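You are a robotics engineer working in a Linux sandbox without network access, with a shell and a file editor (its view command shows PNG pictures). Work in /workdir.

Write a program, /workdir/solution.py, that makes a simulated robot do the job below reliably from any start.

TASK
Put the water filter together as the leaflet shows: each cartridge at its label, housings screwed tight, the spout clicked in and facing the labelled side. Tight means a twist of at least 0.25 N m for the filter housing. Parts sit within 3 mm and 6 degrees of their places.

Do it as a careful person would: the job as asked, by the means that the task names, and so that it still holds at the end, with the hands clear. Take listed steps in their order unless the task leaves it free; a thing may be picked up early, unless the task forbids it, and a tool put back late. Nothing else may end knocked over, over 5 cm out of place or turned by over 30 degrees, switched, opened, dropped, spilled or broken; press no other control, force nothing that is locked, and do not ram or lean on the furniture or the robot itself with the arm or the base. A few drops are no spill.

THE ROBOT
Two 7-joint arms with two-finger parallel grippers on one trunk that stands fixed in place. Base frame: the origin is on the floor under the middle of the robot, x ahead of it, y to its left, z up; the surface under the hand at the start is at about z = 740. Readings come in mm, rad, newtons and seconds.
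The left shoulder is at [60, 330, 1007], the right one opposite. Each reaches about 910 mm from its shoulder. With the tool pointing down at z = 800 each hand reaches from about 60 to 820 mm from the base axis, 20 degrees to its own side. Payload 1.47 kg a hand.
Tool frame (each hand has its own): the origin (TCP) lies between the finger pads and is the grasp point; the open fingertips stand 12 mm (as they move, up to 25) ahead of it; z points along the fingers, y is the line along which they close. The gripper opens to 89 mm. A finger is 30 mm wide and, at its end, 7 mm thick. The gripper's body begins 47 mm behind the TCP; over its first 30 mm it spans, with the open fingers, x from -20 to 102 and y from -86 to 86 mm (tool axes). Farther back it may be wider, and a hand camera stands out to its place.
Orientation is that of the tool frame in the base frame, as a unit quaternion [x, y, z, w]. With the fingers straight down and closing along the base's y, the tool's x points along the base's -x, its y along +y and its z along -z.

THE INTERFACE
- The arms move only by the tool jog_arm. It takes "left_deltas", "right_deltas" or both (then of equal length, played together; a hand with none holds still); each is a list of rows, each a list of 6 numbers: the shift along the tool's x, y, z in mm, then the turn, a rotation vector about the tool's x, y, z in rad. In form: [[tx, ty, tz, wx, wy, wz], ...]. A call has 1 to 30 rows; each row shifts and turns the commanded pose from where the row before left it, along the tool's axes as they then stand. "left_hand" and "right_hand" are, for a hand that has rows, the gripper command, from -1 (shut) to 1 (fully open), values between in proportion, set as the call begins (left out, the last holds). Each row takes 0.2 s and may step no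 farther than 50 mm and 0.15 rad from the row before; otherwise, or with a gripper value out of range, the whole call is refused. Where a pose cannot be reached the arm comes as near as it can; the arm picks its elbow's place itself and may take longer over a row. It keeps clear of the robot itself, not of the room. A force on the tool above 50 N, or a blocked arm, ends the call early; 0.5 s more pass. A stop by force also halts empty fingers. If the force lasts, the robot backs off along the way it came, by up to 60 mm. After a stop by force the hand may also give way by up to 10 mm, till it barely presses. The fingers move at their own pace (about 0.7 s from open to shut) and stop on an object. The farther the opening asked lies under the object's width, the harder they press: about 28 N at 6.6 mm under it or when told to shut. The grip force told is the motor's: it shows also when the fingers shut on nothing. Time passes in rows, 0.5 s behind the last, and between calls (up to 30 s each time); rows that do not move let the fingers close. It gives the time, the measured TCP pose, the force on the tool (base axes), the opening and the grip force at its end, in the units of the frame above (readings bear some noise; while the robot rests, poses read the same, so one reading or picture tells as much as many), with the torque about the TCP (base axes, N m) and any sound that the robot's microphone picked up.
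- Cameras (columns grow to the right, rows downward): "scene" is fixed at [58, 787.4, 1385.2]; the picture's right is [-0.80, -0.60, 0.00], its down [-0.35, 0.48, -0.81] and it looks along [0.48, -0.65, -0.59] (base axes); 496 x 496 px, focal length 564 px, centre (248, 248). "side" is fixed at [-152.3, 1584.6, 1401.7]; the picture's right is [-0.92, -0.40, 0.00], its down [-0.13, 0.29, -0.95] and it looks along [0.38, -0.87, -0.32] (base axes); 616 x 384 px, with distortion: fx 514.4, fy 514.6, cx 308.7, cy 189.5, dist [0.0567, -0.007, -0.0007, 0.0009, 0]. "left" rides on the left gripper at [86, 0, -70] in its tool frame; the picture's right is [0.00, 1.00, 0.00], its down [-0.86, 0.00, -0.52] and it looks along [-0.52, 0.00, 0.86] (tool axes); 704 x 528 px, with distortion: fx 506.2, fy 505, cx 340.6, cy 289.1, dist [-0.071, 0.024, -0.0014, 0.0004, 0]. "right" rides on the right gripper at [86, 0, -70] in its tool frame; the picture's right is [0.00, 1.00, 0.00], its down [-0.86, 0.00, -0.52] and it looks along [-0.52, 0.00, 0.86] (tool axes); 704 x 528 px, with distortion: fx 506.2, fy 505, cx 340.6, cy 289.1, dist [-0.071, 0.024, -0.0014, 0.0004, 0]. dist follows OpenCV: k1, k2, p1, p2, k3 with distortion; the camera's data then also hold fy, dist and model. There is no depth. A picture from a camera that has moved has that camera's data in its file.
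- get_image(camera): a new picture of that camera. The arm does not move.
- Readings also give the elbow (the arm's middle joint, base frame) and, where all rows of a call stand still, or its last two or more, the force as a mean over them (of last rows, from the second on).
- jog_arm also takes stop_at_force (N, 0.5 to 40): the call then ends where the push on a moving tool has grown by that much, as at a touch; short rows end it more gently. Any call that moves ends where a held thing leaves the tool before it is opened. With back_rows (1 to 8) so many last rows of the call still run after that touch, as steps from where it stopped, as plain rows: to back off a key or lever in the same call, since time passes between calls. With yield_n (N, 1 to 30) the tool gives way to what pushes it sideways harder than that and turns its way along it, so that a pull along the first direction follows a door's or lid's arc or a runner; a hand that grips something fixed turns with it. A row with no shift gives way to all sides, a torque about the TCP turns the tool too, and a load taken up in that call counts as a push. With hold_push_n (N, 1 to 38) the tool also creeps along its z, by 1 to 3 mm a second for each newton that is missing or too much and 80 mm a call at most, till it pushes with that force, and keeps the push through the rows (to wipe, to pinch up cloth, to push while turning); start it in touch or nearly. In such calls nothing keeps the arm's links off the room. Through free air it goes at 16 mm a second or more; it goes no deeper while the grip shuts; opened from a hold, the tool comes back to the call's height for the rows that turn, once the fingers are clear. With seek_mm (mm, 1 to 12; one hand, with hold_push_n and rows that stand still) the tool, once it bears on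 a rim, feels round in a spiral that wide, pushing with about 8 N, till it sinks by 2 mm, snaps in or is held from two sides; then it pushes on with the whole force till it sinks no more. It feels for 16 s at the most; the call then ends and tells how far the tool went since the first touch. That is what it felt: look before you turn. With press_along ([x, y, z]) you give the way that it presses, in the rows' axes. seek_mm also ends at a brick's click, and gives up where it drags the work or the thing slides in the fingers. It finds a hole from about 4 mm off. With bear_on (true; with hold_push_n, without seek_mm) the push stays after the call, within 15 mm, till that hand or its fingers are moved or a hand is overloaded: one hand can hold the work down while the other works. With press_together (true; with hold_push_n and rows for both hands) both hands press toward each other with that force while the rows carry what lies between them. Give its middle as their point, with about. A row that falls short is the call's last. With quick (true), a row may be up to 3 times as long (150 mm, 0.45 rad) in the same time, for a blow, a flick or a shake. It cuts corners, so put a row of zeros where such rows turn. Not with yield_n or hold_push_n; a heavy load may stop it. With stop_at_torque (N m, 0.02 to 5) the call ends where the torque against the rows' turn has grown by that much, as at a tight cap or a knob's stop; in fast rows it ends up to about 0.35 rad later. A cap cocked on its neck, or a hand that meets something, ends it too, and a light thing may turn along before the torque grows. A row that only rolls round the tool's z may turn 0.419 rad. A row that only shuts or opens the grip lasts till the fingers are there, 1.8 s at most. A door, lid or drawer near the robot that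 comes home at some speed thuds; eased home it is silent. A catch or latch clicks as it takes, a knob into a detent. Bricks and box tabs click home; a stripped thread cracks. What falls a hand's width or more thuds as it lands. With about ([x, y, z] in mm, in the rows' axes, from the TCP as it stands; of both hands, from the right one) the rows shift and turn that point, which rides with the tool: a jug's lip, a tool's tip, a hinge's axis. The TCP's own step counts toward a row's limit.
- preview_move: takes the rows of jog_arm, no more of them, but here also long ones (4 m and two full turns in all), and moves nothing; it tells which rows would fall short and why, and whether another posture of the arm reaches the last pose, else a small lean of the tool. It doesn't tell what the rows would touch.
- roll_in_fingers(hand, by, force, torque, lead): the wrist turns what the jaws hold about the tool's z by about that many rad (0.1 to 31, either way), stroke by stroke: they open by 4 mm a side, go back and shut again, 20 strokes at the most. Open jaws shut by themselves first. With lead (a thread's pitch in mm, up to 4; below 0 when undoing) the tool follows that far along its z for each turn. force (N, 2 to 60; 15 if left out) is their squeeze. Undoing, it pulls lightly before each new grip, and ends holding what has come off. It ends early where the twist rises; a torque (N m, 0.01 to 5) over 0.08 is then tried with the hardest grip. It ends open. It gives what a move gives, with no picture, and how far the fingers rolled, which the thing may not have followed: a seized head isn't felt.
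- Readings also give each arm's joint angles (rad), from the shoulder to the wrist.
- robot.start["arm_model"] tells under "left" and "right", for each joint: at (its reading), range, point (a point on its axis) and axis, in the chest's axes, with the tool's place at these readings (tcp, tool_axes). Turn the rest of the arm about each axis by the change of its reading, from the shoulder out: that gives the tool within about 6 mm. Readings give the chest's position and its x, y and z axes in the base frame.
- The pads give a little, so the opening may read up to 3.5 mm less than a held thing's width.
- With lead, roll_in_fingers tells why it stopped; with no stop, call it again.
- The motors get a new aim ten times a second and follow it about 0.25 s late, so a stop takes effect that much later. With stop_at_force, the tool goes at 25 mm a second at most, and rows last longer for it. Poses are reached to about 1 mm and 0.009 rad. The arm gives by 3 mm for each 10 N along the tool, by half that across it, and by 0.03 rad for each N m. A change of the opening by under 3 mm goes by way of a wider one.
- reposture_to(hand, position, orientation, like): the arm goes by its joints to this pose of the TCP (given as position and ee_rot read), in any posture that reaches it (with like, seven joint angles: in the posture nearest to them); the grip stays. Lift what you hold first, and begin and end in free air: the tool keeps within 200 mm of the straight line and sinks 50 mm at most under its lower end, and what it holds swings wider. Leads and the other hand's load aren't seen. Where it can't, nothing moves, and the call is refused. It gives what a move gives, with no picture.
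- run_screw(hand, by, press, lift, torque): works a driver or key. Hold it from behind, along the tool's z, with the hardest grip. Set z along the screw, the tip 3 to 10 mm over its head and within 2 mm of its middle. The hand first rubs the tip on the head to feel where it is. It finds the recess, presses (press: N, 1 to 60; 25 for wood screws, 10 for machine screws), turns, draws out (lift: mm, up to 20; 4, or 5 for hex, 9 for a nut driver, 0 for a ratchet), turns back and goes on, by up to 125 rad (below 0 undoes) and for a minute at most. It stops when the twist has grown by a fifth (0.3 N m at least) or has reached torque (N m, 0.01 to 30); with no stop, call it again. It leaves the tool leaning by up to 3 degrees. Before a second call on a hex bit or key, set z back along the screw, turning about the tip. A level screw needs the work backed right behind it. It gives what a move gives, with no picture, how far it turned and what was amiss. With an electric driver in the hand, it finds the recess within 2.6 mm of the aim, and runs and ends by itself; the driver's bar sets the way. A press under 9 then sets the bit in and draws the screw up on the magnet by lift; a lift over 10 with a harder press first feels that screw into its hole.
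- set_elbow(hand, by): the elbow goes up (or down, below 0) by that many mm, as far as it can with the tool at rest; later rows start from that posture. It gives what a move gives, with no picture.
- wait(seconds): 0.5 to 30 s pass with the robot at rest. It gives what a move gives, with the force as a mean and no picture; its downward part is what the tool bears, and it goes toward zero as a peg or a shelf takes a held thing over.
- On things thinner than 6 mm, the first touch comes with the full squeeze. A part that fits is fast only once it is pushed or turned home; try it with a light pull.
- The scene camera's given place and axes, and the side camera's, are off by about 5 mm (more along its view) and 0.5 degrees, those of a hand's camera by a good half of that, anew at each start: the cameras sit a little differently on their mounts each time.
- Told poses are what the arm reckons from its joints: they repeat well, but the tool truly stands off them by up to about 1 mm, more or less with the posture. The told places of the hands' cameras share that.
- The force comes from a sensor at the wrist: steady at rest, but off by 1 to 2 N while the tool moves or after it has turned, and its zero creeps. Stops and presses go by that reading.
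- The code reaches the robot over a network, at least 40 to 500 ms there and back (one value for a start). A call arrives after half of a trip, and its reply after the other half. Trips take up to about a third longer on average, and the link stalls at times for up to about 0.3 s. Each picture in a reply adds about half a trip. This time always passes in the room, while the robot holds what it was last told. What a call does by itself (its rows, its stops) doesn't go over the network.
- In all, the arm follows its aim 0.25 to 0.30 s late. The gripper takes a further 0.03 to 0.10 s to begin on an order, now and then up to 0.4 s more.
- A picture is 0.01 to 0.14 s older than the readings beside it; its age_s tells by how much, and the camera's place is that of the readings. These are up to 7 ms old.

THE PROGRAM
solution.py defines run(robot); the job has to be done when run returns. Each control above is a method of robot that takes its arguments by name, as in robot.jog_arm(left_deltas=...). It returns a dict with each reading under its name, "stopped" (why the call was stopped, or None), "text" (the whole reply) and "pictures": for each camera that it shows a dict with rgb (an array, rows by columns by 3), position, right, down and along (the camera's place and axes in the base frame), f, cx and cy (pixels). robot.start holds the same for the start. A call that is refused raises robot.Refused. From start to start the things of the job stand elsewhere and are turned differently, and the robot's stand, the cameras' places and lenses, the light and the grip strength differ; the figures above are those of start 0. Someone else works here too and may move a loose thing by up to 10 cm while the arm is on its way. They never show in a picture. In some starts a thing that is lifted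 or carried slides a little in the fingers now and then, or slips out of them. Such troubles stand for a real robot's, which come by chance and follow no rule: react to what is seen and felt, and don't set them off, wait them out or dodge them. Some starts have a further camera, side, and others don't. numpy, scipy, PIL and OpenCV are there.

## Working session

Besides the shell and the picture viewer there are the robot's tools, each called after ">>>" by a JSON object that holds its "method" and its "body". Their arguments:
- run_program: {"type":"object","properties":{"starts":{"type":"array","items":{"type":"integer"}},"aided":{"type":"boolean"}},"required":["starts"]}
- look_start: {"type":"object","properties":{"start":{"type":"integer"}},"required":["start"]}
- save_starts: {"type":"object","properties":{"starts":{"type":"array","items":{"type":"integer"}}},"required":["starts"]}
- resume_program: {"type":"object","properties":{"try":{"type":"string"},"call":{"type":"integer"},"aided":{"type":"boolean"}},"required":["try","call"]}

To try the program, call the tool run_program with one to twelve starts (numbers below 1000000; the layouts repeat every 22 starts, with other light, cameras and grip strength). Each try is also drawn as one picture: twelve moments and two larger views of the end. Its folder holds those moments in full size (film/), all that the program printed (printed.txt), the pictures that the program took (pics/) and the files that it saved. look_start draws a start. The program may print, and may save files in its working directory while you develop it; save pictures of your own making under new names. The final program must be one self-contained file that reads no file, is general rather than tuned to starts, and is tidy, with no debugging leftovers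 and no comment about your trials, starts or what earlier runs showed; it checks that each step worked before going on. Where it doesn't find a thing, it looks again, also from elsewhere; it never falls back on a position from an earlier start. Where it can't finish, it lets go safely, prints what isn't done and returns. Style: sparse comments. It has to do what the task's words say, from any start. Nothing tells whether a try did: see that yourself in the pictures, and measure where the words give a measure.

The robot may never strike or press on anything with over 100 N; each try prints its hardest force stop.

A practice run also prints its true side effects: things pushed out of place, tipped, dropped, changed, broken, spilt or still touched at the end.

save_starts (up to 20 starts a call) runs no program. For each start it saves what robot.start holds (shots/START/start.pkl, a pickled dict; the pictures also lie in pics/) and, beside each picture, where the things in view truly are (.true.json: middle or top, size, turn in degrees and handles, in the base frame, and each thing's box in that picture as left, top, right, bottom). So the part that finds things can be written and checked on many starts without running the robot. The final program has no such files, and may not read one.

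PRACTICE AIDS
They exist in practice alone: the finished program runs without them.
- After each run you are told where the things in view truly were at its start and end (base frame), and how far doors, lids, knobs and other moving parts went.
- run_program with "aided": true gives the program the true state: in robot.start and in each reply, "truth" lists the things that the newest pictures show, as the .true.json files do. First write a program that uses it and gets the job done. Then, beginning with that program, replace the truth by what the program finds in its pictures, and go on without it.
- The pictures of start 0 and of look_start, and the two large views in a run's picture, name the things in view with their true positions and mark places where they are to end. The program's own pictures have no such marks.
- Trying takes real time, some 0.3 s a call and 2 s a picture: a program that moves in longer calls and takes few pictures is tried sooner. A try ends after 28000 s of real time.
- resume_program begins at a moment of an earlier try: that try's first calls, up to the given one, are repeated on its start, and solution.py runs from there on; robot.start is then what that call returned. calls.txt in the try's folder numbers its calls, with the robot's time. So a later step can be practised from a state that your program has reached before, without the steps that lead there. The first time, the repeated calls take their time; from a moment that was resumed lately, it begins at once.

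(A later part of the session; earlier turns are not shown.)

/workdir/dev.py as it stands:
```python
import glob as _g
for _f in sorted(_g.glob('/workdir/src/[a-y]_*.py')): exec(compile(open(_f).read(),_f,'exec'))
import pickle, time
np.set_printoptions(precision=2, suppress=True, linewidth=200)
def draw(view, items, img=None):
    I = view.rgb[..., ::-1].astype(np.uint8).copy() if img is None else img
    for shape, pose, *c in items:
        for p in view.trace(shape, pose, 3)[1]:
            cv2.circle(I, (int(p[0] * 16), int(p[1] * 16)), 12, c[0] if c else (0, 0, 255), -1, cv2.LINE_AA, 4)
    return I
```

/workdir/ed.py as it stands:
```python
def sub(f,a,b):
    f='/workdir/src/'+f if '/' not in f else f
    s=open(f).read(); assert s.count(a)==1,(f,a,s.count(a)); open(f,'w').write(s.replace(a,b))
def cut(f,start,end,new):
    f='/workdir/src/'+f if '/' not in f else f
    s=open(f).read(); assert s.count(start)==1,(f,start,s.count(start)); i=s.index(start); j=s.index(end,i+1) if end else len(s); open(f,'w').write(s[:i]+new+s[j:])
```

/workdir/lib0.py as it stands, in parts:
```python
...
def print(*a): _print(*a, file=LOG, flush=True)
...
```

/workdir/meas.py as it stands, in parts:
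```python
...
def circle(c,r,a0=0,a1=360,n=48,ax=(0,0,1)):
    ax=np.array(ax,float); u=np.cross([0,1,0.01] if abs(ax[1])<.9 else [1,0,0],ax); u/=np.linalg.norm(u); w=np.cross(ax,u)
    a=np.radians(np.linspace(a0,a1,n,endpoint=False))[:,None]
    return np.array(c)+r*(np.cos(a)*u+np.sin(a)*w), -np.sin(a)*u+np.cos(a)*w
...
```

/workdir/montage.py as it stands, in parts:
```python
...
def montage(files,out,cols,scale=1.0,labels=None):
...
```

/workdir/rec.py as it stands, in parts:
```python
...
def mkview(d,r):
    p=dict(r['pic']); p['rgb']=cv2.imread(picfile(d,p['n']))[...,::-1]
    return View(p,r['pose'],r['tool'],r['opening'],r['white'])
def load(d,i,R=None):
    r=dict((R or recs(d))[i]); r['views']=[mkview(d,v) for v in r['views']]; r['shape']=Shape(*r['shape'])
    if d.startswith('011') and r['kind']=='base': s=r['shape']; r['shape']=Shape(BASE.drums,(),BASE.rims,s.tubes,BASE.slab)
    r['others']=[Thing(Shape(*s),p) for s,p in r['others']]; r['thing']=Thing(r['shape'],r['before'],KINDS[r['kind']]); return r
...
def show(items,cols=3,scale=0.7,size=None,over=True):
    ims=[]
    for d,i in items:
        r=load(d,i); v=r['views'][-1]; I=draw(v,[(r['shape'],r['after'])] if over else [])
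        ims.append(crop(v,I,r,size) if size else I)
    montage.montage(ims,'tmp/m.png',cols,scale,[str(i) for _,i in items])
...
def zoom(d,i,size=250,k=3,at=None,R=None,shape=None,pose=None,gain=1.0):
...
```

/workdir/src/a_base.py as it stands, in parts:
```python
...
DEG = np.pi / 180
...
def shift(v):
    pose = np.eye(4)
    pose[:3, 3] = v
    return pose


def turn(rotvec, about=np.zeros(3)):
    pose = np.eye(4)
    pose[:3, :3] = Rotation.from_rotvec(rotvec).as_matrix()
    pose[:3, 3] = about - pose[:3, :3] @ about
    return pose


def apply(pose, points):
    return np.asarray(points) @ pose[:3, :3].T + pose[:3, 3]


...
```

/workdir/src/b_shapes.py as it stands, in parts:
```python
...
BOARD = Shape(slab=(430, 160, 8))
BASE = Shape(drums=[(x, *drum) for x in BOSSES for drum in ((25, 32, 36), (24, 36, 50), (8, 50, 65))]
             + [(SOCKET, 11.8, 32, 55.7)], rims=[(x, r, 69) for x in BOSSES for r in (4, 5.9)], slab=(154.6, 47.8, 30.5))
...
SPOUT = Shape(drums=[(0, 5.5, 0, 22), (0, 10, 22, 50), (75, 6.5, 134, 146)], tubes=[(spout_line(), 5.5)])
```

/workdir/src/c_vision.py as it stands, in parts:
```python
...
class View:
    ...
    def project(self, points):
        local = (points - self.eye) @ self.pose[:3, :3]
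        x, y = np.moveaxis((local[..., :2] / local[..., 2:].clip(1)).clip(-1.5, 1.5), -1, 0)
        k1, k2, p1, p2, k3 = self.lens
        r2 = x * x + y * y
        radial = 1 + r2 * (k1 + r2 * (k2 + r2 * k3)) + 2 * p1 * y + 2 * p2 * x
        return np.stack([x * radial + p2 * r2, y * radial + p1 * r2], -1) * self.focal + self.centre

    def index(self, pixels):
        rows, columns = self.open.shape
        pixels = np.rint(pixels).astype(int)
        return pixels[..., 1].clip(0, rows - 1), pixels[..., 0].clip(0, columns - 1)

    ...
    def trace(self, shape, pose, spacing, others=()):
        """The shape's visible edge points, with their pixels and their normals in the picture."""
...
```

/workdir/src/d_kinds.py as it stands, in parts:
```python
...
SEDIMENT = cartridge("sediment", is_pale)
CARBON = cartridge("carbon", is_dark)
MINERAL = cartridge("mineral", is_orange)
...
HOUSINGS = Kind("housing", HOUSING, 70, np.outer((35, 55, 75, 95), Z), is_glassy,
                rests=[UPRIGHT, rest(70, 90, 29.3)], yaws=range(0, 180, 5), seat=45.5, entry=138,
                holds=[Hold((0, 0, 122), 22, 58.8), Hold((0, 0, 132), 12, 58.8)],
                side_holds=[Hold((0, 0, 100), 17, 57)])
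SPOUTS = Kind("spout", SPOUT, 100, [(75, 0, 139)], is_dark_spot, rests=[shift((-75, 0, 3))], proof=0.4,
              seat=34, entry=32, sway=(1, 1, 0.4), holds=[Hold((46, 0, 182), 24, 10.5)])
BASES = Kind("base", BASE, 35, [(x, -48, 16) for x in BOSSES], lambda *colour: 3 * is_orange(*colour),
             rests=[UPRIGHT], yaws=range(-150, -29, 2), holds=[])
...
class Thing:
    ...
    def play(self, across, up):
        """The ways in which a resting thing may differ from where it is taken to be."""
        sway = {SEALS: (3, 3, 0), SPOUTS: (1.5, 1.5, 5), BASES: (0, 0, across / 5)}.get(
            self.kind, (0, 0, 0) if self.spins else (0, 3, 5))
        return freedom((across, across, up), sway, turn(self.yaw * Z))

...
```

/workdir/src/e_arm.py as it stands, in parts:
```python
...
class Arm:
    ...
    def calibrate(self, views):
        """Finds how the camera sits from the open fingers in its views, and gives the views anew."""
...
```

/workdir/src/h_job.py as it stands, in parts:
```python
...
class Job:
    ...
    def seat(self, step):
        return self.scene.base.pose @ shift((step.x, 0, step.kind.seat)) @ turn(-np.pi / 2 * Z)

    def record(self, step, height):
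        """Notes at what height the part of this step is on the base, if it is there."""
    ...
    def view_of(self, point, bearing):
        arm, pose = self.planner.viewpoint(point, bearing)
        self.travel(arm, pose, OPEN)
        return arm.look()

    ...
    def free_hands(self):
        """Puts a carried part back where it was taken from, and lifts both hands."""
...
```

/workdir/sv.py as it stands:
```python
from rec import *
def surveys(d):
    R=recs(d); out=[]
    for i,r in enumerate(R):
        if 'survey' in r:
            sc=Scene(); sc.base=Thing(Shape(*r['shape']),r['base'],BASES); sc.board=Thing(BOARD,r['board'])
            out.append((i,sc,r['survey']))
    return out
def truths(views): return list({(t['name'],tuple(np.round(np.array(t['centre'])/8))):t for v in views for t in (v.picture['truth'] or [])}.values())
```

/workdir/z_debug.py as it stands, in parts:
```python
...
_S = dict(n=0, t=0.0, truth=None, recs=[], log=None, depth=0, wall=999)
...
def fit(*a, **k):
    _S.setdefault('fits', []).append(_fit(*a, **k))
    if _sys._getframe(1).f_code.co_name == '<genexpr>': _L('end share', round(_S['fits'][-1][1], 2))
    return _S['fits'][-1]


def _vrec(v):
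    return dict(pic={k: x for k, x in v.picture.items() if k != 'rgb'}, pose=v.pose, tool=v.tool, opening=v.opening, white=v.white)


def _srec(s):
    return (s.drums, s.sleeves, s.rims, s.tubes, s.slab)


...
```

```bash
cd /workdir; for r in 015_start2 015_start14; do ./lg $r 0 9999 130 | grep -E "perform spout|SETB| NO "; done; ./lg 015_start2 370 9999 140 | grep -v -E "near .* ok" | sed -n '/perform spout/,$p'
```

```text
164 fit#56 load bung NO 60/80/77 mv [-1.7 0.5 -1.1] tilt 0.2 err [-1.9 -0.3 -3.1] tilt 2
319 perform spout
330 SETBACK the spout is not properly in the fingers ['insert:1445','travel:1237','check_grip:1376']
356 perform spout
440 SETBACK the spout does not go in ['insert:1461']
476 fit#174 survey spou NO 14/18 mv [2.9 -0.7 -0.] tilt 2.2 yaw -244.4 err [4.5 -81.8 103.1] tilt 92 yaw 96.0
476 perform spout
476 SETBACK no spout is in reach ['perform:1516','bring:1480']
105 fit#30 load sedi NO 5/6/19 mv [-7.8 1.7 -8.5] tilt 1.0 err [6.9 -1.1 22.6] tilt 16 yaw -31.0
108 SETBACK something is in the way of the left hand ['insert:1447','descend:1244']
111 fit#32 load sedi NO 11/15/25 mv [-7 2.8 -9.5] tilt 1.5 err [8.6 -4.2 21.6] tilt 20 yaw -47.0
114 SETBACK something is in the way of the left hand ['set_down:1418','descend:1244']
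272 fit#96 part bung NO 1/1 mv [-0 -0.1 0.] err [-84.1 -0.4 0.2] 
272 SETBACK a bung is no longer where it was seen ['pick:1383','part:1344']
330 SETBACK no bung is in reach ['perform:1516','bring:1480']
357 SETBACK no bung is in reach ['perform:1516','bring:1480']
383 SETBACK no bung is in reach ['perform:1516','bring:1480']
476 perform spout
476 clearing 
476 SETBACK no spout is in reach ['perform:1516','bring:1480']
476 free_hands 
477 l [340.5,450.5,1091.7] op 88.3 F [-0.9,0.9,-0.3] M [-16 -13 5.] 
479 r [398.6,-235.1,1088.8] op 88.8 F [0.4,0.3,0.2] M [-4 7 2.] 
```

```bash
cd /workdir; ./lg 015_start2 319 385 140 | grep -v -E "near .* ok|survey"; ./lg 015_start2 436 476 140; echo; ./lg 015_start14 95 122 140 | grep -v -E "near .* ok"; ./lg 015_start14 327 332 200
```

```text
319 fit#113 base base ok 76/76 mv [-0.5 -0.3 0.] yaw -89.5 err [-1.2 0.6 -0.5] yaw -90.0
319 fit#114 in_place hous ok 56 mv [0.7 0.4 -0.1] err [-0.1 1 3.4] 
319 perform spout
319 pick spout right cost 0.4 take [706.1 -284.4 933.] 110/0 give [546.8 -109.7 967.9] 180/2
322 fit#115 part spou ok 59/61 mv [-1.5 1.6 -0.1] tilt 1.6 yaw -248.2 err [-0.7 4.7 -0.3] tilt 2 yaw -158.0
325 fit#116 part spou ok 55/55 mv [1.2 -3.6 0.1] tilt 3.3 yaw -248.1 err [-0.6 3.7 -1.3] tilt 2 yaw -158.0
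329 r [702.7,-281.4,930.6] op 9.2 F [0.3,0.1,0.2] M [-2 1 1.] 
329 insert spout
330 SETBACK the spout is not properly in the fingers ['insert:1445','travel:1237','check_grip:1376']
330 free_hands 
331 l [339.6,450.3,1091.4] op 88.3 F [-0.9,0.6,-0.6] M [-13 -12 5.] 
333 r [702.4,-280.9,982.9] op 12.0 F [-0.2,0.6,2.7] M [-1 0 0.] 
356 find spout 1/1 25s [723.4 -326 851.6] err [1.5 1.2 -10.6] tilt 5 yaw -157.0;
356 perform spout
356 pick spout right cost 0.4 take [705.7 -279.6 932.3] 113/0 give [546.6 -108.8 967.9] 180/3
359 fit#119 part spou ok 60/61 mv [-2.3 3.5 -0.2] tilt 3.0 yaw -246.5 err [-1.7 4.8 -10.9] tilt 5 yaw -157.0
362 fit#120 part spou ok 64/64 mv [-0.5 1 -0.] tilt 2.9 yaw -246.2 err [-2 5.6 -10.9] tilt 5 yaw -157.0
365 r [701.5,-274.7,931.9] op 10.3 F [-0.2,-0.1,0.1] M [1 1 0.] 
365 insert spout
368 fit#121 load spou ok 60/60/69 mv [0.9 -0 -0.2] tilt 1.1 yaw -179.4 err [-5.5 0.5 -11.3] tilt 2 yaw -90.0
368 fit#122 base base ok 69/69 mv [0.4 0.1 -0.1] yaw -89.6 err [-0.8 1.6 -0.5] yaw -90.0
371 fit#123 load spou ok 57/57/57 mv [-0.6 -0.7 -0.1] tilt 0.2 yaw -179.4 err [-5.5 0.8 -11.1] tilt 1 yaw -90.0
371 fit#124 base base ok 73/71 mv [-0.1 -0.2 0.1] yaw -89.6 err [-1 1.4 -0.5] yaw -90.0
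374 r [548.5,-106.9,977.2] op 10.8 F [-0.1,-0.2,0.3] M [1 1 0.] stopped in row 12 (right hand): the force on the tool change 
375 fit#125 load spou ok 58/58/62 mv [-0.4 -0.2 -0.1] tilt 0.5 yaw -179.4 err [-6.6 0.2 -11.4] tilt 1 yaw -90.0
375 fit#126 base base ok 64/65 mv [0.3 -0.2 0.3] yaw -89.6 err [-0.7 1.2 -0.2] yaw -90.0
377 fit#127 load spou ok 62/60/56 mv [0.1 -0 -0.1] tilt 0.8 yaw -179.5 err [-7.4 -0 -11.4] tilt 1 yaw -90.0
377 fit#128 base base ok 80/79 mv [-0.4 -0.2 0.1] yaw -89.6 err [-1.1 1 -0.1] yaw -90.0
380 r [550.9,-108.3,977.6] op 11.2 F [0.2,0.0,0.1] M [-2 4 0.] STOP9 
381 fit#129 load spou ok 60/62/64 mv [-0.4 -0.8 -0.1] tilt 0.1 yaw -179.5 err [-7.1 0.6 -11.7] yaw -91.0
381 fit#130 base base ok 67/66 mv [0.1 0 0.1] yaw -89.6 err [-1 1.1 0.1] yaw -90.0
383 fit#131 load spou ok 60/59/58 mv [-0 0.2 -0.] tilt 0.2 yaw -179.5 err [-7.6 0.5 -12.2] yaw -91.0
383 fit#132 base base ok 72/74 mv [0.3 0.1 0.] yaw -89.5 err [-0.9 1.1 0.1] yaw -90.0
385 r [553.9,-108.7,977.1] op 12.0 F [-0.1,-0.2,-0.7] M [3 1 1.] STOP9 
438 r [556.0,-109.8,976.8] op 11.5 F [-0.3,0.0,0.5] M [4 3 1.] STOP9 
439 fit#169 load spou ok 61/63/61 mv [0 -0 -0.1] tilt 0.1 yaw -179.2 err [-7.6 0.3 -14.3] tilt 1 yaw -91.0
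439 fit#170 base base ok 65/65 mv [-0.4 0.1 0.1] yaw -89.5 err [-1.1 1.3 0.3] yaw -90.0
440 SETBACK the spout does not go in ['insert:1461']
440 cpu insert 22
440 cpu perform 23
440 free_hands 
440 set_down 
443 fit#171 load spou ok 65/70/73 mv [1.2 -1.9 -0.1] tilt 3.2 yaw -246.4 err [-2.1 5.6 -15.1] tilt 1 yaw -158.0
446 fit#172 load spou ok 66/65/72 mv [0.1 -0.4 0.2] tilt 2.9 yaw -246.3 err [-2.9 5.2 -15.2] tilt 1 yaw -158.0
448 r [706.9,-281.2,944.4] op 11.5 F [-0.4,0.3,0.2] M [2 -1 0.] stopped in row 12 (right hand): the force on the tool change 
448 release 
449 r [706.1,-281.7,944.3] op 24.4 F [-0.1,-0.1,0.1] M [1 -2 1.] 
451 l [340.3,449.7,1091.8] op 88.3 F [-0.8,1.1,-0.2] M [-20 -12 6.] 
453 r [706.2,-281.3,1008.8] op 36.4 F [-0.1,0.0,-0.1] M [2 -1 0.] 
454 survey 
476 fit#173 survey base ok 65/65 mv [-0.1 0.3 -0.3] yaw -89.7 no truth
476 fit#174 survey spou NO 14/18 mv [2.9 -0.7 -0.] tilt 2.2 yaw -244.4 err [4.5 -81.8 103.1] tilt 92 yaw 96.0
476 find spout 1/1 26s [623.3 -637.7 843.] err [-90.1 -394.2 87.8] tilt 92 yaw 96.0;
476 cpu survey 35
476 perform spout
476 clearing 
476 SETBACK no spout is in reach ['perform:1516','bring:1480']
476 free_hands 

96 fit#26 part sedi ok 87/88 mv [-2 -1.1 -0.2] err [-0.5 1.4 -0.5] 
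99 fit#28 part sedi ok 88/88 mv [0.3 -0.2 -0.4] err [-0.2 1.2 -0.8] 
102 l [536.0,337.7,827.0] op 41.5 F [0.1,0.1,-0.6] M [-1 -4 -1.] 
102 insert sediment cartridge at place 1
105 fit#30 load sedi NO 5/6/19 mv [-7.8 1.7 -8.5] tilt 1.0 err [6.9 -1.1 22.6] tilt 16 yaw -31.0
105 fit#31 base base ok 73/74 mv [-0.6 1.8 -0.8] yaw -90.0 err [-0.4 1.1 0.3] yaw -90.0
107 l [593.1,176.0,913.8] op 40.8 F [-0.2,0.3,-0.7] M [-5 -3 1.] STOP5 
108 l [593.7,175.9,913.8] op 40.8 F [0.7,0.0,0.4] M [6 10 0.] STOP3 
108 SETBACK something is in the way of the left hand ['insert:1447','descend:1244']
108 free_hands 
108 set_down 
111 fit#32 load sedi NO 11/15/25 mv [-7 2.8 -9.5] tilt 1.5 err [8.6 -4.2 21.6] tilt 20 yaw -47.0
113 l [536.2,338.3,862.6] op 40.4 F [0.5,0.0,0.2] M [-6 -4 0.] STOP3 
114 l [535.8,338.1,862.4] op 40.4 F [-0.3,0.1,0.1] M [-2 0 0.] STOP3 
114 SETBACK something is in the way of the left hand ['set_down:1418','descend:1244']
115 l [535.9,337.9,862.1] op 40.4 F [0.2,-0.1,-0.5] M [1 2 -1.] STOP3 
115 release 
116 l [536.0,337.8,862.1] op 55.9 F [0.5,0.2,0.1] M [-2 8 0.] 
118 l [535.7,338.5,934.1] op 68.0 F [0.4,0.1,-0.1] M [-1 8 0.] 
120 r [339.9,-337.7,1090.0] op 83.5 F [-0.6,-1.6,-1.1] M [24 -4 -7.] 
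121 survey 
330 fit#112 tell_ends bung ok 50/53 mv [-2.1 -1.5 1.] tilt 51.8 yaw -0.0 err [1.7 0.6 1.] tilt 127 yaw -168.0
330 end share 0.56
330 end share 0.59
330 end share 0.64
330 end share 0.89
330 end share 0.82
330 end share 0.89
330 fit#113 tell_ends bung ok 72/65 mv [-0.5 -0.4 0.6] tilt 127.6 yaw -179.8 err [-0.3 0.2 0.2] tilt 127 yaw -168.0
330 clearing 
330 SETBACK no bung is in reach ['perform:1516','bring:1480']
330 free_hands 
331 l [413.6,360.2,874.1] op 88.8 F [0.1,0.4,-0.1] M [-5 2 -1.] 
```

```bash
cd /workdir; cat > tmp/a.py <<'EOF'
from rec import *
show([('015_start2',115),('015_start2',116),('015_start2',120),('015_start2',123),('015_start2',125),('015_start14',30)],3,0.9)
EOF
./py tmp/a.py; ./lg 015_start0 370 9999 140 | grep -v -E "near .* ok" | sed -n '/perform spout/,$p'
```

```text
384 perform spout
384 pick spout right cost 1.7 take [705.3 -186.3 932.6] 110/-8 give [547.6 -9.4 969.2] 180/-6
388 fit#129 part spou ok 58/62 mv [-0.3 3.1 -0.1] tilt 2.8 yaw -248.5 err [0.7 3.6 -1.] tilt 2 yaw -158.0
391 fit#130 part spou ok 64/64 mv [0.6 -2.7 -0.1] tilt 3.9 yaw -248.2 err [0.7 2.8 -1.9] tilt 2 yaw -158.0
394 r [701.7,-180.3,930.0] op 9.2 F [0.1,0.0,0.0] M [-1 0 -1.] 
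394 insert spout
397 fit#131 load spou ok 67/67/67 mv [-0.3 -0.1 -0.2] tilt 0.4 yaw -180.1 err [-2.7 0.5 -2.2] tilt 2 yaw -90.0
397 fit#132 base base ok 77/77 mv [-0.5 1 0.1] yaw -90.0 err [0.2 1.5 0.9] yaw -90.0
400 fit#133 load spou ok 67/74/69 mv [-0.7 -0.3 -3.3] tilt 0.4 yaw -180.2 err [-2.7 0.1 -6.3] tilt 2 yaw -90.0
400 fit#134 base base ok 75/75 mv [0.2 -0.6 0.] yaw -90.0 err [0.4 0.9 1.] yaw -90.0
403 r [544.4,-9.5,964.1] op 9.2 F [-3.5,-0.1,-1.2] M [-4 -23 -3.] stopped in row 17 (right hand): the force on the tool change heard: snap 
404 fit#135 load spou ok 79/82/78 mv [1.3 -0.3 -0.2] tilt 1.0 yaw -179.7 err [-2.8 0.4 -6.7] tilt 1 yaw -90.0
404 fit#136 base base ok 72/73 mv [0.2 -0.1 0.2] yaw -90.0 err [0.6 0.8 1.2] tilt 1 yaw -90.0
405 r [543.8,-9.5,963.5] op 9.2 F [-4.3,-1.3,0.7] M [2 -22 -1.] STOP7 
406 r [544.4,-9.2,964.1] op 9.2 F [-3.7,-0.6,-2.7] M [1 -7 -1.] STOP7 
407 release 
408 r [544.6,-9.2,964.4] op 24.8 F [-0.2,0.4,0.3] M [-5 -3 1.] 
409 in_place spout
410 fit#137 base base ok 81/80 mv [-0.2 0.3 0.] yaw -90.0 err [0.3 1.1 1.2] yaw -90.0
410 fit#138 in_place spou ok 48 mv [0 -0.7 -1.] yaw -180.0 err [0.4 0.3 -0.3] yaw -90.0
410 free_hands 
411 l [340.3,449.6,1091.6] op 88.4 F [-0.1,0.5,-2.1] M [-16 9 3.] 
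413 r [546.0,-9.7,1029.2] op 36.9 F [0.0,0.4,0.1] M [-7 0 0.] 
```

View /workdir/tmp/m.png

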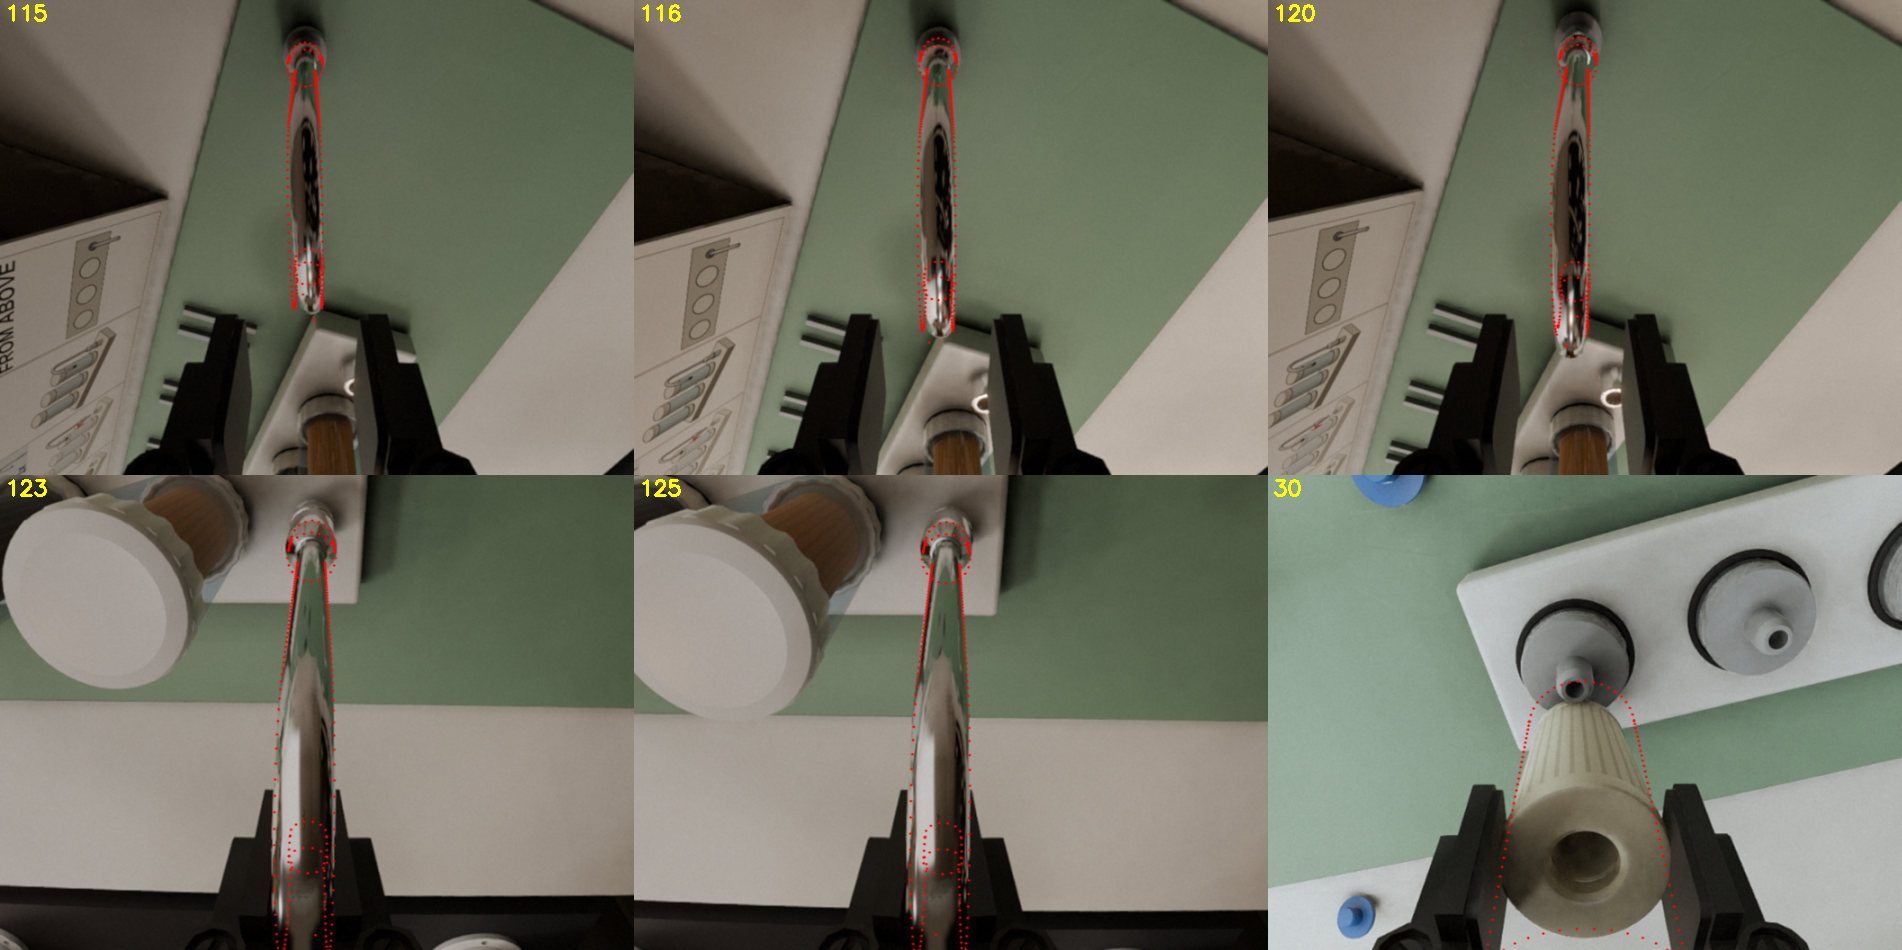

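```bash
cd /workdir; cat > tmp/a.py <<'EOF'
from rec import *
for d,i in ('015_start2',116),('015_start2',120),('015_start2',121),('015_start2',125),('015_start0',131),('015_start0',138):
    r=load(d,i); print([t for t in r['views'][0].picture['truth'] if 'spout' in t['name']])
ims=[zoom('015_start2',i,130,5,at=(0,0,40),gain=1.3) for i in (116,121,125)]+[zoom('015_start0',i,130,5,at=(0,0,40)) for i in (131,133,135)]
montage.montage(ims,'tmp/m.png',3,0.9)
EOF
./py tmp/a.py
```

```text
[{'name': 'filter spout', 'centre': [709.0, -299.0, 851.0], 'size': [20.0, 92.0, 201.0], 'yaw': -158.0, 'tilt': 2, 'foot_top_z': [750.0, 953.0]}]
[{'name': 'filter spout', 'centre': [708.0, -294.0, 861.0], 'size': [20.0, 92.0, 201.0], 'yaw': -157.0, 'tilt': 5, 'foot_top_z': [757.0, 965.0]}]
[{'name': 'filter spout', 'centre': [562.0, -110.0, 1046.0], 'size': [20.0, 92.0, 201.0], 'yaw': -90.0, 'tilt': 2, 'foot_top_z': [944.0, 1148.0]}]
[{'name': 'filter spout', 'centre': [563.0, -108.0, 905.0], 'size': [20.0, 92.0, 201.0], 'yaw': -90.0, 'tilt': 1, 'foot_top_z': [804.0, 1006.0]}]
[{'name': 'filter spout', 'centre': [561.0, -9.0, 1038.0], 'size': [20.0, 92.0, 201.0], 'yaw': -90.0, 'tilt': 2, 'foot_top_z': [936.0, 1140.0]}]
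[{'name': 'filter spout', 'centre': [557.0, -10.0, 883.0], 'size': [20.0, 92.0, 201.0], 'yaw': -90.0, 'tilt': 0, 'foot_top_z': [783.0, 984.0]}]
```

View /workdir/tmp/m.png

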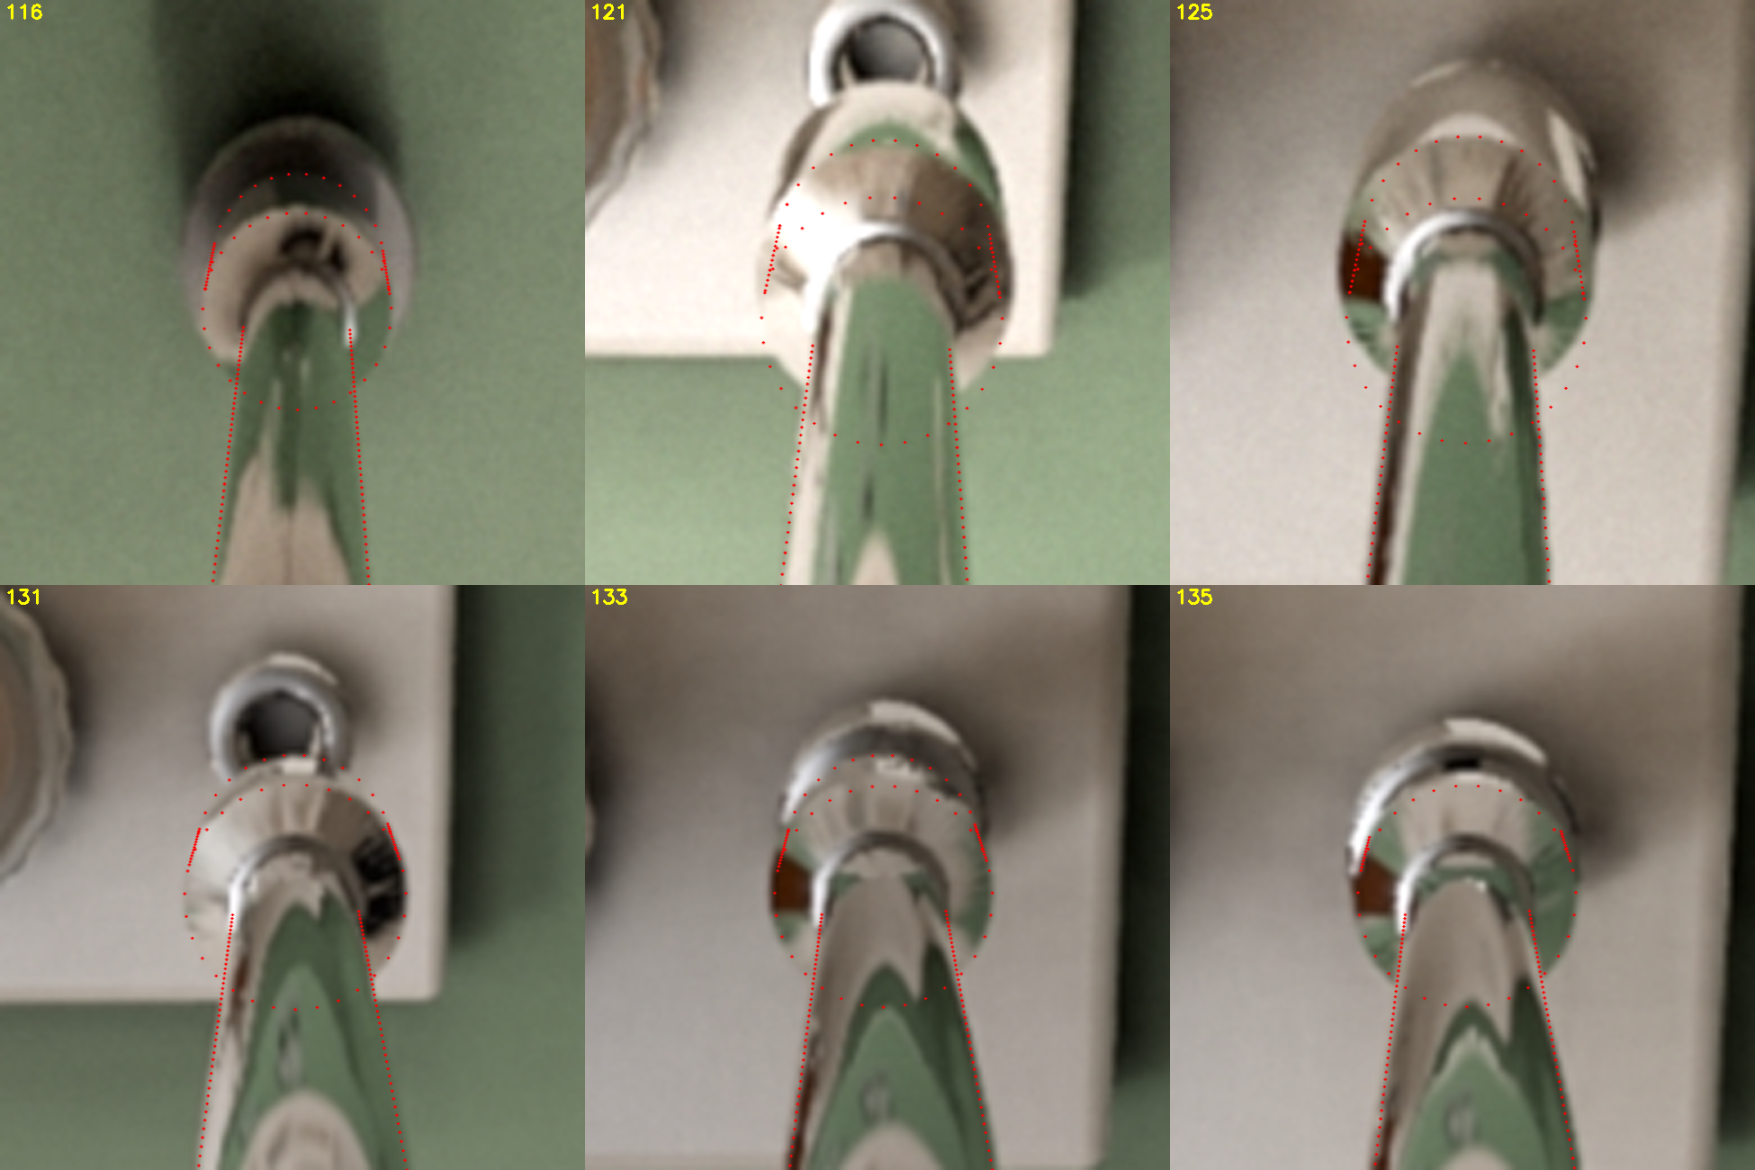

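```bash
cd /workdir; cat > tmp/a.py <<'EOF'
from sv import *
ims=[]
for d,by,ks in ('015_start0',115,(7,8)),('015_start14',65,(7,8)),('014_start3',165,(7,8)):
    i,sc,V=surveys(d)[0]
    for k in ks:
        v=mkview(d,V[k])
        pose=shift((710,by-313,751))@turn((-160-90)*DEG*Z)@shift(-36*X)
        pose,s=fit(SPOUT,pose,[v],Thing(SPOUT,pose,SPOUTS).play(5,1),apply(pose,100*Z))
        c=v.project(apply(pose,40*Z)).astype(int); S=100; K=6
        x,y=np.clip(c[0]-S//2,0,704-S),np.clip(c[1]-S//2,0,528-S)
        I=cv2.resize(v.rgb[y:y+S,x:x+S,::-1].astype(np.uint8),None,fx=K,fy=K,interpolation=cv2.INTER_CUBIC)
        for p in v.trace(SPOUT,pose,3)[1]: q=(p-(x,y)+0.5)*K-0.5; cv2.circle(I,(int(q[0]*16),int(q[1]*16)),16,(0,0,255),-1,cv2.LINE_AA,4)
        ims.append(I)
montage.montage(ims,'tmp/m.png',3,0.7)
EOF
./py tmp/a.py; ls runs/015_start2/film | tail -4; grep -l "load spou" runs/*/log.txt
```

```text
08_435s.png
09_723s.png
10_954s.png
11_1166s.png
runs/012_start5/log.txt
runs/015_start0/log.txt
runs/015_start2/log.txt
```

View /workdir/tmp/m.png

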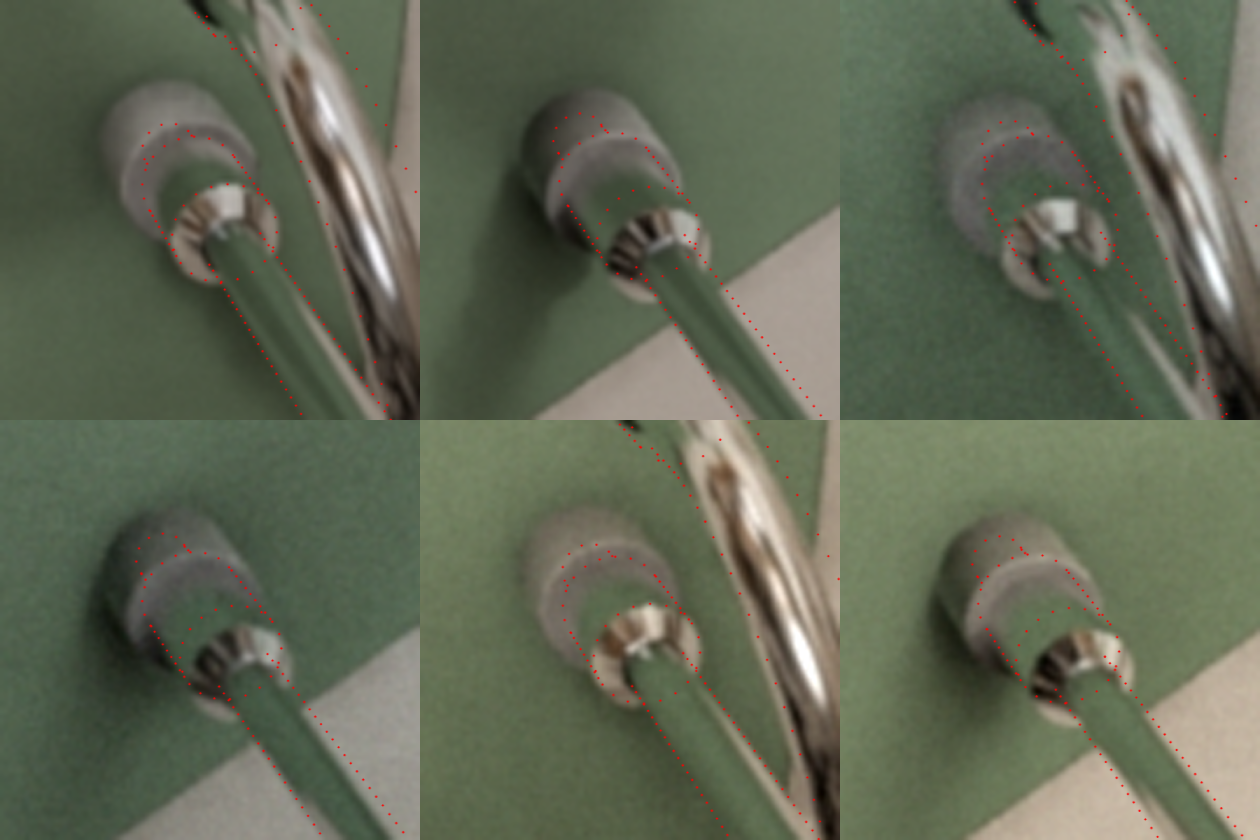

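```bash
cd /workdir; cat > e9.py <<'EOF'


def preset(robot, by, upto):
    job = Job(robot); sc = job.scene
    sc.base = Thing(BASE, shift((593, by, 748)) @ turn(-np.pi / 2 * Z), BASES)
    sc.board = Thing(BOARD, shift((613, by, 740)) @ turn(-np.pi / 2 * Z))
    for st in job.steps[:upto]:
        job.record(st, st.kind.seat - 9 * (st.kind is HOUSINGS)); job.todo.pop(0)
    job.labels = [SEDIMENT, CARBON, MINERAL]
    return job
EOF
cat e9.py > e10.py; cat >> e10.py <<'EOF'


def _run(robot):
    seated = robot.start['right_position'][1] > -100
    job = preset(robot, 115 if seated else 15, 13 if seated else 12)
    job.free_hands()
    views = []
    for z in (50, 130) if seated else (0,):
        for b in 200, 235, 270, 305, 340:
            try:
                views.append(job.view_of(apply(job.seat(job.steps[-1]), (z / 5, 0, z)) if seated else np.array([703, -209, 756.]), b * DEG))
            except Setback as e:
                print(b, e)
    views = [v for a in job.arms if any(v.picture['cam'] == a.name for v in views) for v in a.calibrate([v for v in views if v.picture['cam'] == a.name])]
    _S['recs'].append(dict(survey=[_vrec(v) for v in views], base=job.scene.base.pose, shape=_srec(job.scene.base.shape), board=job.scene.board.pose))
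EOF
./mk e10.py
```

```text
(no output)
```

>>> {"method": "resume_program", "body": {"try": "015_start0", "call": 413, "aided": true}}

```text
start 0: the program ran to its end; ended at 1101 s after 41 calls; force stops 0; side effects: none; picture: runs/016_start0/film.png
truly, at the start (base frame, mm): housing seal middle [718.0, 215.0, 758.0], turned -90.0 degrees; sediment cartridge middle [581.0, 413.0, 800.0], turned -54.0 degrees; cartridge bung middle [735.0, 326.0, 763.0], turned 127.0 degrees; housing seal middle [718.0, 115.0, 758.0], turned -90.0 degrees; carbon cartridge middle [378.0, 422.0, 760.0], turned 89.0 degrees; cartridge bung middle [440.0, 507.0, 755.0], turned -57.0 degrees; housing seal middle [718.0, 15.0, 758.0], turned -90.0 degrees; mineral cartridge middle [538.0, 333.0, 800.0], turned -113.0 degrees; cartridge bung middle [672.0, 412.0, 763.0], turned -19.0 degrees; filter housing middle [380.0, -70.0, 770.0], turned 90.0 degrees; filter housing middle [557.0, -215.0, 820.0], turned -130.0 degrees; filter housing middle [616.0, -103.0, 820.0], turned 83.0 degrees; filter spout middle [710.0, -198.0, 852.0], turned -160.0 degrees; filter base middle [593.0, 115.0, 783.0], turned -90.0 degrees; prep board middle [613.0, 115.0, 757.0], turned -90.0 degrees
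truly, at the end (base frame, mm): housing seal middle [593.0, 225.0, 783.0], turned 160.0 degrees; sediment cartridge middle [593.0, 225.0, 851.0], turned -114.0 degrees; cartridge bung middle [593.0, 141.0, 907.0], turned 81.0 degrees; housing seal middle [593.0, 140.0, 783.0], turned 176.0 degrees; carbon cartridge middle [593.0, 141.0, 851.0], turned 60.0 degrees; cartridge bung middle [593.0, 56.0, 907.0], turned -117.0 degrees; housing seal middle [593.0, 56.0, 783.0], turned 129.0 degrees; mineral cartridge middle [593.0, 56.0, 851.0], turned -173.0 degrees; cartridge bung middle [593.0, 226.0, 907.0], turned -49.0 degrees; filter housing middle [593.0, 55.0, 857.0], turned -16.0 degrees; filter housing middle [593.0, 140.0, 857.0], turned -169.0 degrees; filter housing middle [593.0, 225.0, 857.0], turned 148.0 degrees; filter spout middle [557.0, -10.0, 883.0], turned -90.0 degrees; filter base middle [593.0, 115.0, 783.0], turned -90.0 degrees; prep board middle [613.0, 115.0, 757.0], turned -90.0 degrees; leaflet middle [883.0, 115.0, 873.0], turned -90.0 degrees
t 1101 cpu 6 calls 41 wall 90
```

>>> {"method": "resume_program", "body": {"try": "015_start2", "call": 479, "aided": true}}

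```text
start 2: the program ran to its end; ended at 1190 s after 19 calls; force stops 0; side effects: none; picture: runs/017_start2/film.png
truly, at the start (base frame, mm): housing seal middle [718.0, 115.0, 758.0], turned -90.0 degrees; sediment cartridge middle [486.0, 403.0, 800.0], turned -4.0 degrees; cartridge bung middle [501.0, 29.0, 763.0], turned 131.0 degrees; housing seal middle [718.0, 15.0, 758.0], turned -90.0 degrees; carbon cartridge middle [591.0, 523.0, 792.0], turned -77.0 degrees; cartridge bung middle [751.0, 255.0, 763.0], turned -27.0 degrees; housing seal middle [718.0, -85.0, 758.0], turned -90.0 degrees; mineral cartridge middle [409.0, 224.0, 792.0], turned 170.0 degrees; cartridge bung middle [551.0, 396.0, 763.0], turned -7.0 degrees; filter housing middle [477.0, -108.0, 820.0], turned -113.0 degrees; filter housing middle [527.0, -343.0, 820.0], turned -179.0 degrees; filter housing middle [605.0, -228.0, 820.0], turned -153.0 degrees; filter spout middle [710.0, -298.0, 852.0], turned -160.0 degrees; filter base middle [593.0, 15.0, 783.0], turned -90.0 degrees; prep board middle [613.0, 15.0, 757.0], turned -90.0 degrees
truly, at the end (base frame, mm): housing seal middle [592.0, 126.0, 783.0], turned 175.0 degrees; sediment cartridge middle [593.0, 125.0, 851.0], turned -19.0 degrees; cartridge bung middle [593.0, -45.0, 907.0], turned 26.0 degrees; housing seal middle [593.0, -45.0, 783.0], turned 157.0 degrees; carbon cartridge middle [593.0, 40.0, 851.0], turned -167.0 degrees; cartridge bung middle [593.0, 40.0, 907.0], turned -73.0 degrees; housing seal middle [593.0, 40.0, 783.0], turned -81.0 degrees; mineral cartridge middle [593.0, -45.0, 851.0], turned 81.0 degrees; cartridge bung middle [593.0, 125.0, 907.0], turned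 -36.0 degrees; filter housing middle [592.0, 125.0, 857.0], turned -33.0 degrees; filter housing middle [593.0, 40.0, 857.0], turned 171.0 degrees; filter housing middle [593.0, -45.0, 857.0], turned -146.0 degrees; filter spout middle [703.0, -209.0, 756.0], turned 96.0 degrees; leaflet middle [883.0, 15.0, 873.0], turned -90.0 degrees; prep board middle [613.0, 15.0, 757.0], turned -90.0 degrees; filter base middle [593.0, 15.0, 783.0], turned -90.0 degrees
t 1189 cpu 2 calls 19 wall 243
```

```bash
cd /workdir; cat > tmp/a.py <<'EOF'
from sv import *
d='016_start0'; i,sc,V=surveys(d)[0]; views=[mkview(d,v) for v in V]
ims=[]
for k in 1,2,7:
    v=views[k]
    sc.base.pose,s=fit(sc.base.shape,sc.base.pose,[v],sc.base.play(2,1),sc.base.middle)
    ims.append(draw(v,[(SPOUT,sc.base.pose@shift((125,0,34.5))@turn(-np.pi/2*Z))]))
d='017_start2'; i,sc,V=surveys(d)[0]; views=[mkview(d,v) for v in V]
ims+=[draw(views[k],[]) for k in (0,2,4)]
print([t for t in views[0].picture['truth'] if 'spout' in t['name']])
montage.montage(ims,'tmp/m.png',3,0.9)
EOF
./py tmp/a.py
```

```text
Traceback (most recent call last):
  File "/workdir/tmp/a.py", line 2, in <module>
    d='016_start0'; i,sc,V=surveys(d)[0]; views=[mkview(d,v) for v in V]
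                                                 ~~~~~~^^^^^
  File "/workdir/rec.py", line 11, in mkview
    p=dict(r['pic']); p['rgb']=cv2.imread(picfile(d,p['n']))[...,::-1]
                                          ~~~~~~~^^^^^^^^^^
  File "/workdir/rec.py", line 9, in picfile
    return files[calls.index(n)]
                 ~~~~~~~~~~~^^^
ValueError: 8 is not in list
```

View /workdir/tmp/m.png

```text
The path /workdir/tmp/m.png does not exist. Please provide a valid path.
```

```bash
cd /workdir; head -3 runs/016_start0/calls.txt | cut -c1-100; tail -2 runs/016_start0/calls.txt | cut -c1-100; ls runs/016_start0/pics/*.png | wc -l; ls runs/016_start0/pics/*.png | tail -12; grep -c get_image runs/016_start0/calls.txt
```

```text
1 0.1 s get_image
2 0.3 s get_image
3 2.3 s jog_arm
453 1101.1 s jog_arm
454 1101.2 s get_image
10
runs/016_start0/pics/468_left.png
runs/016_start0/pics/473_right.png
runs/016_start0/pics/476_right.png
runs/016_start0/pics/479_right.png
runs/016_start0/pics/482_right.png
runs/016_start0/pics/486_left.png
runs/016_start0/pics/489_left.png
runs/016_start0/pics/493_right.png
runs/016_start0/pics/497_right.png
runs/016_start0/pics/502_left.png
111
```

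```bash
cd /workdir; cat > tmp/b.py <<'EOF'
from ed import *
sub('/workdir/rec.py','    return files[calls.index(n)]','''    if len(files)<len(calls):
        last=int(open(f'runs/{d}/printed.txt').read().split('calls')[-1].split()[0]); n+=len(open(f'runs/{d}/calls.txt').readlines())-last; calls=calls[-len(files):]
    return files[calls.index(n)]''')
EOF
./py tmp/b.py; ./py tmp/a.py
```

```text
[{'name': 'filter spout', 'centre': [703.0, -209.0, 756.0], 'size': [20.0, 92.0, 201.0], 'yaw': 96.0, 'tilt': 92, 'foot_top_z': [743.0, 770.0]}]
```

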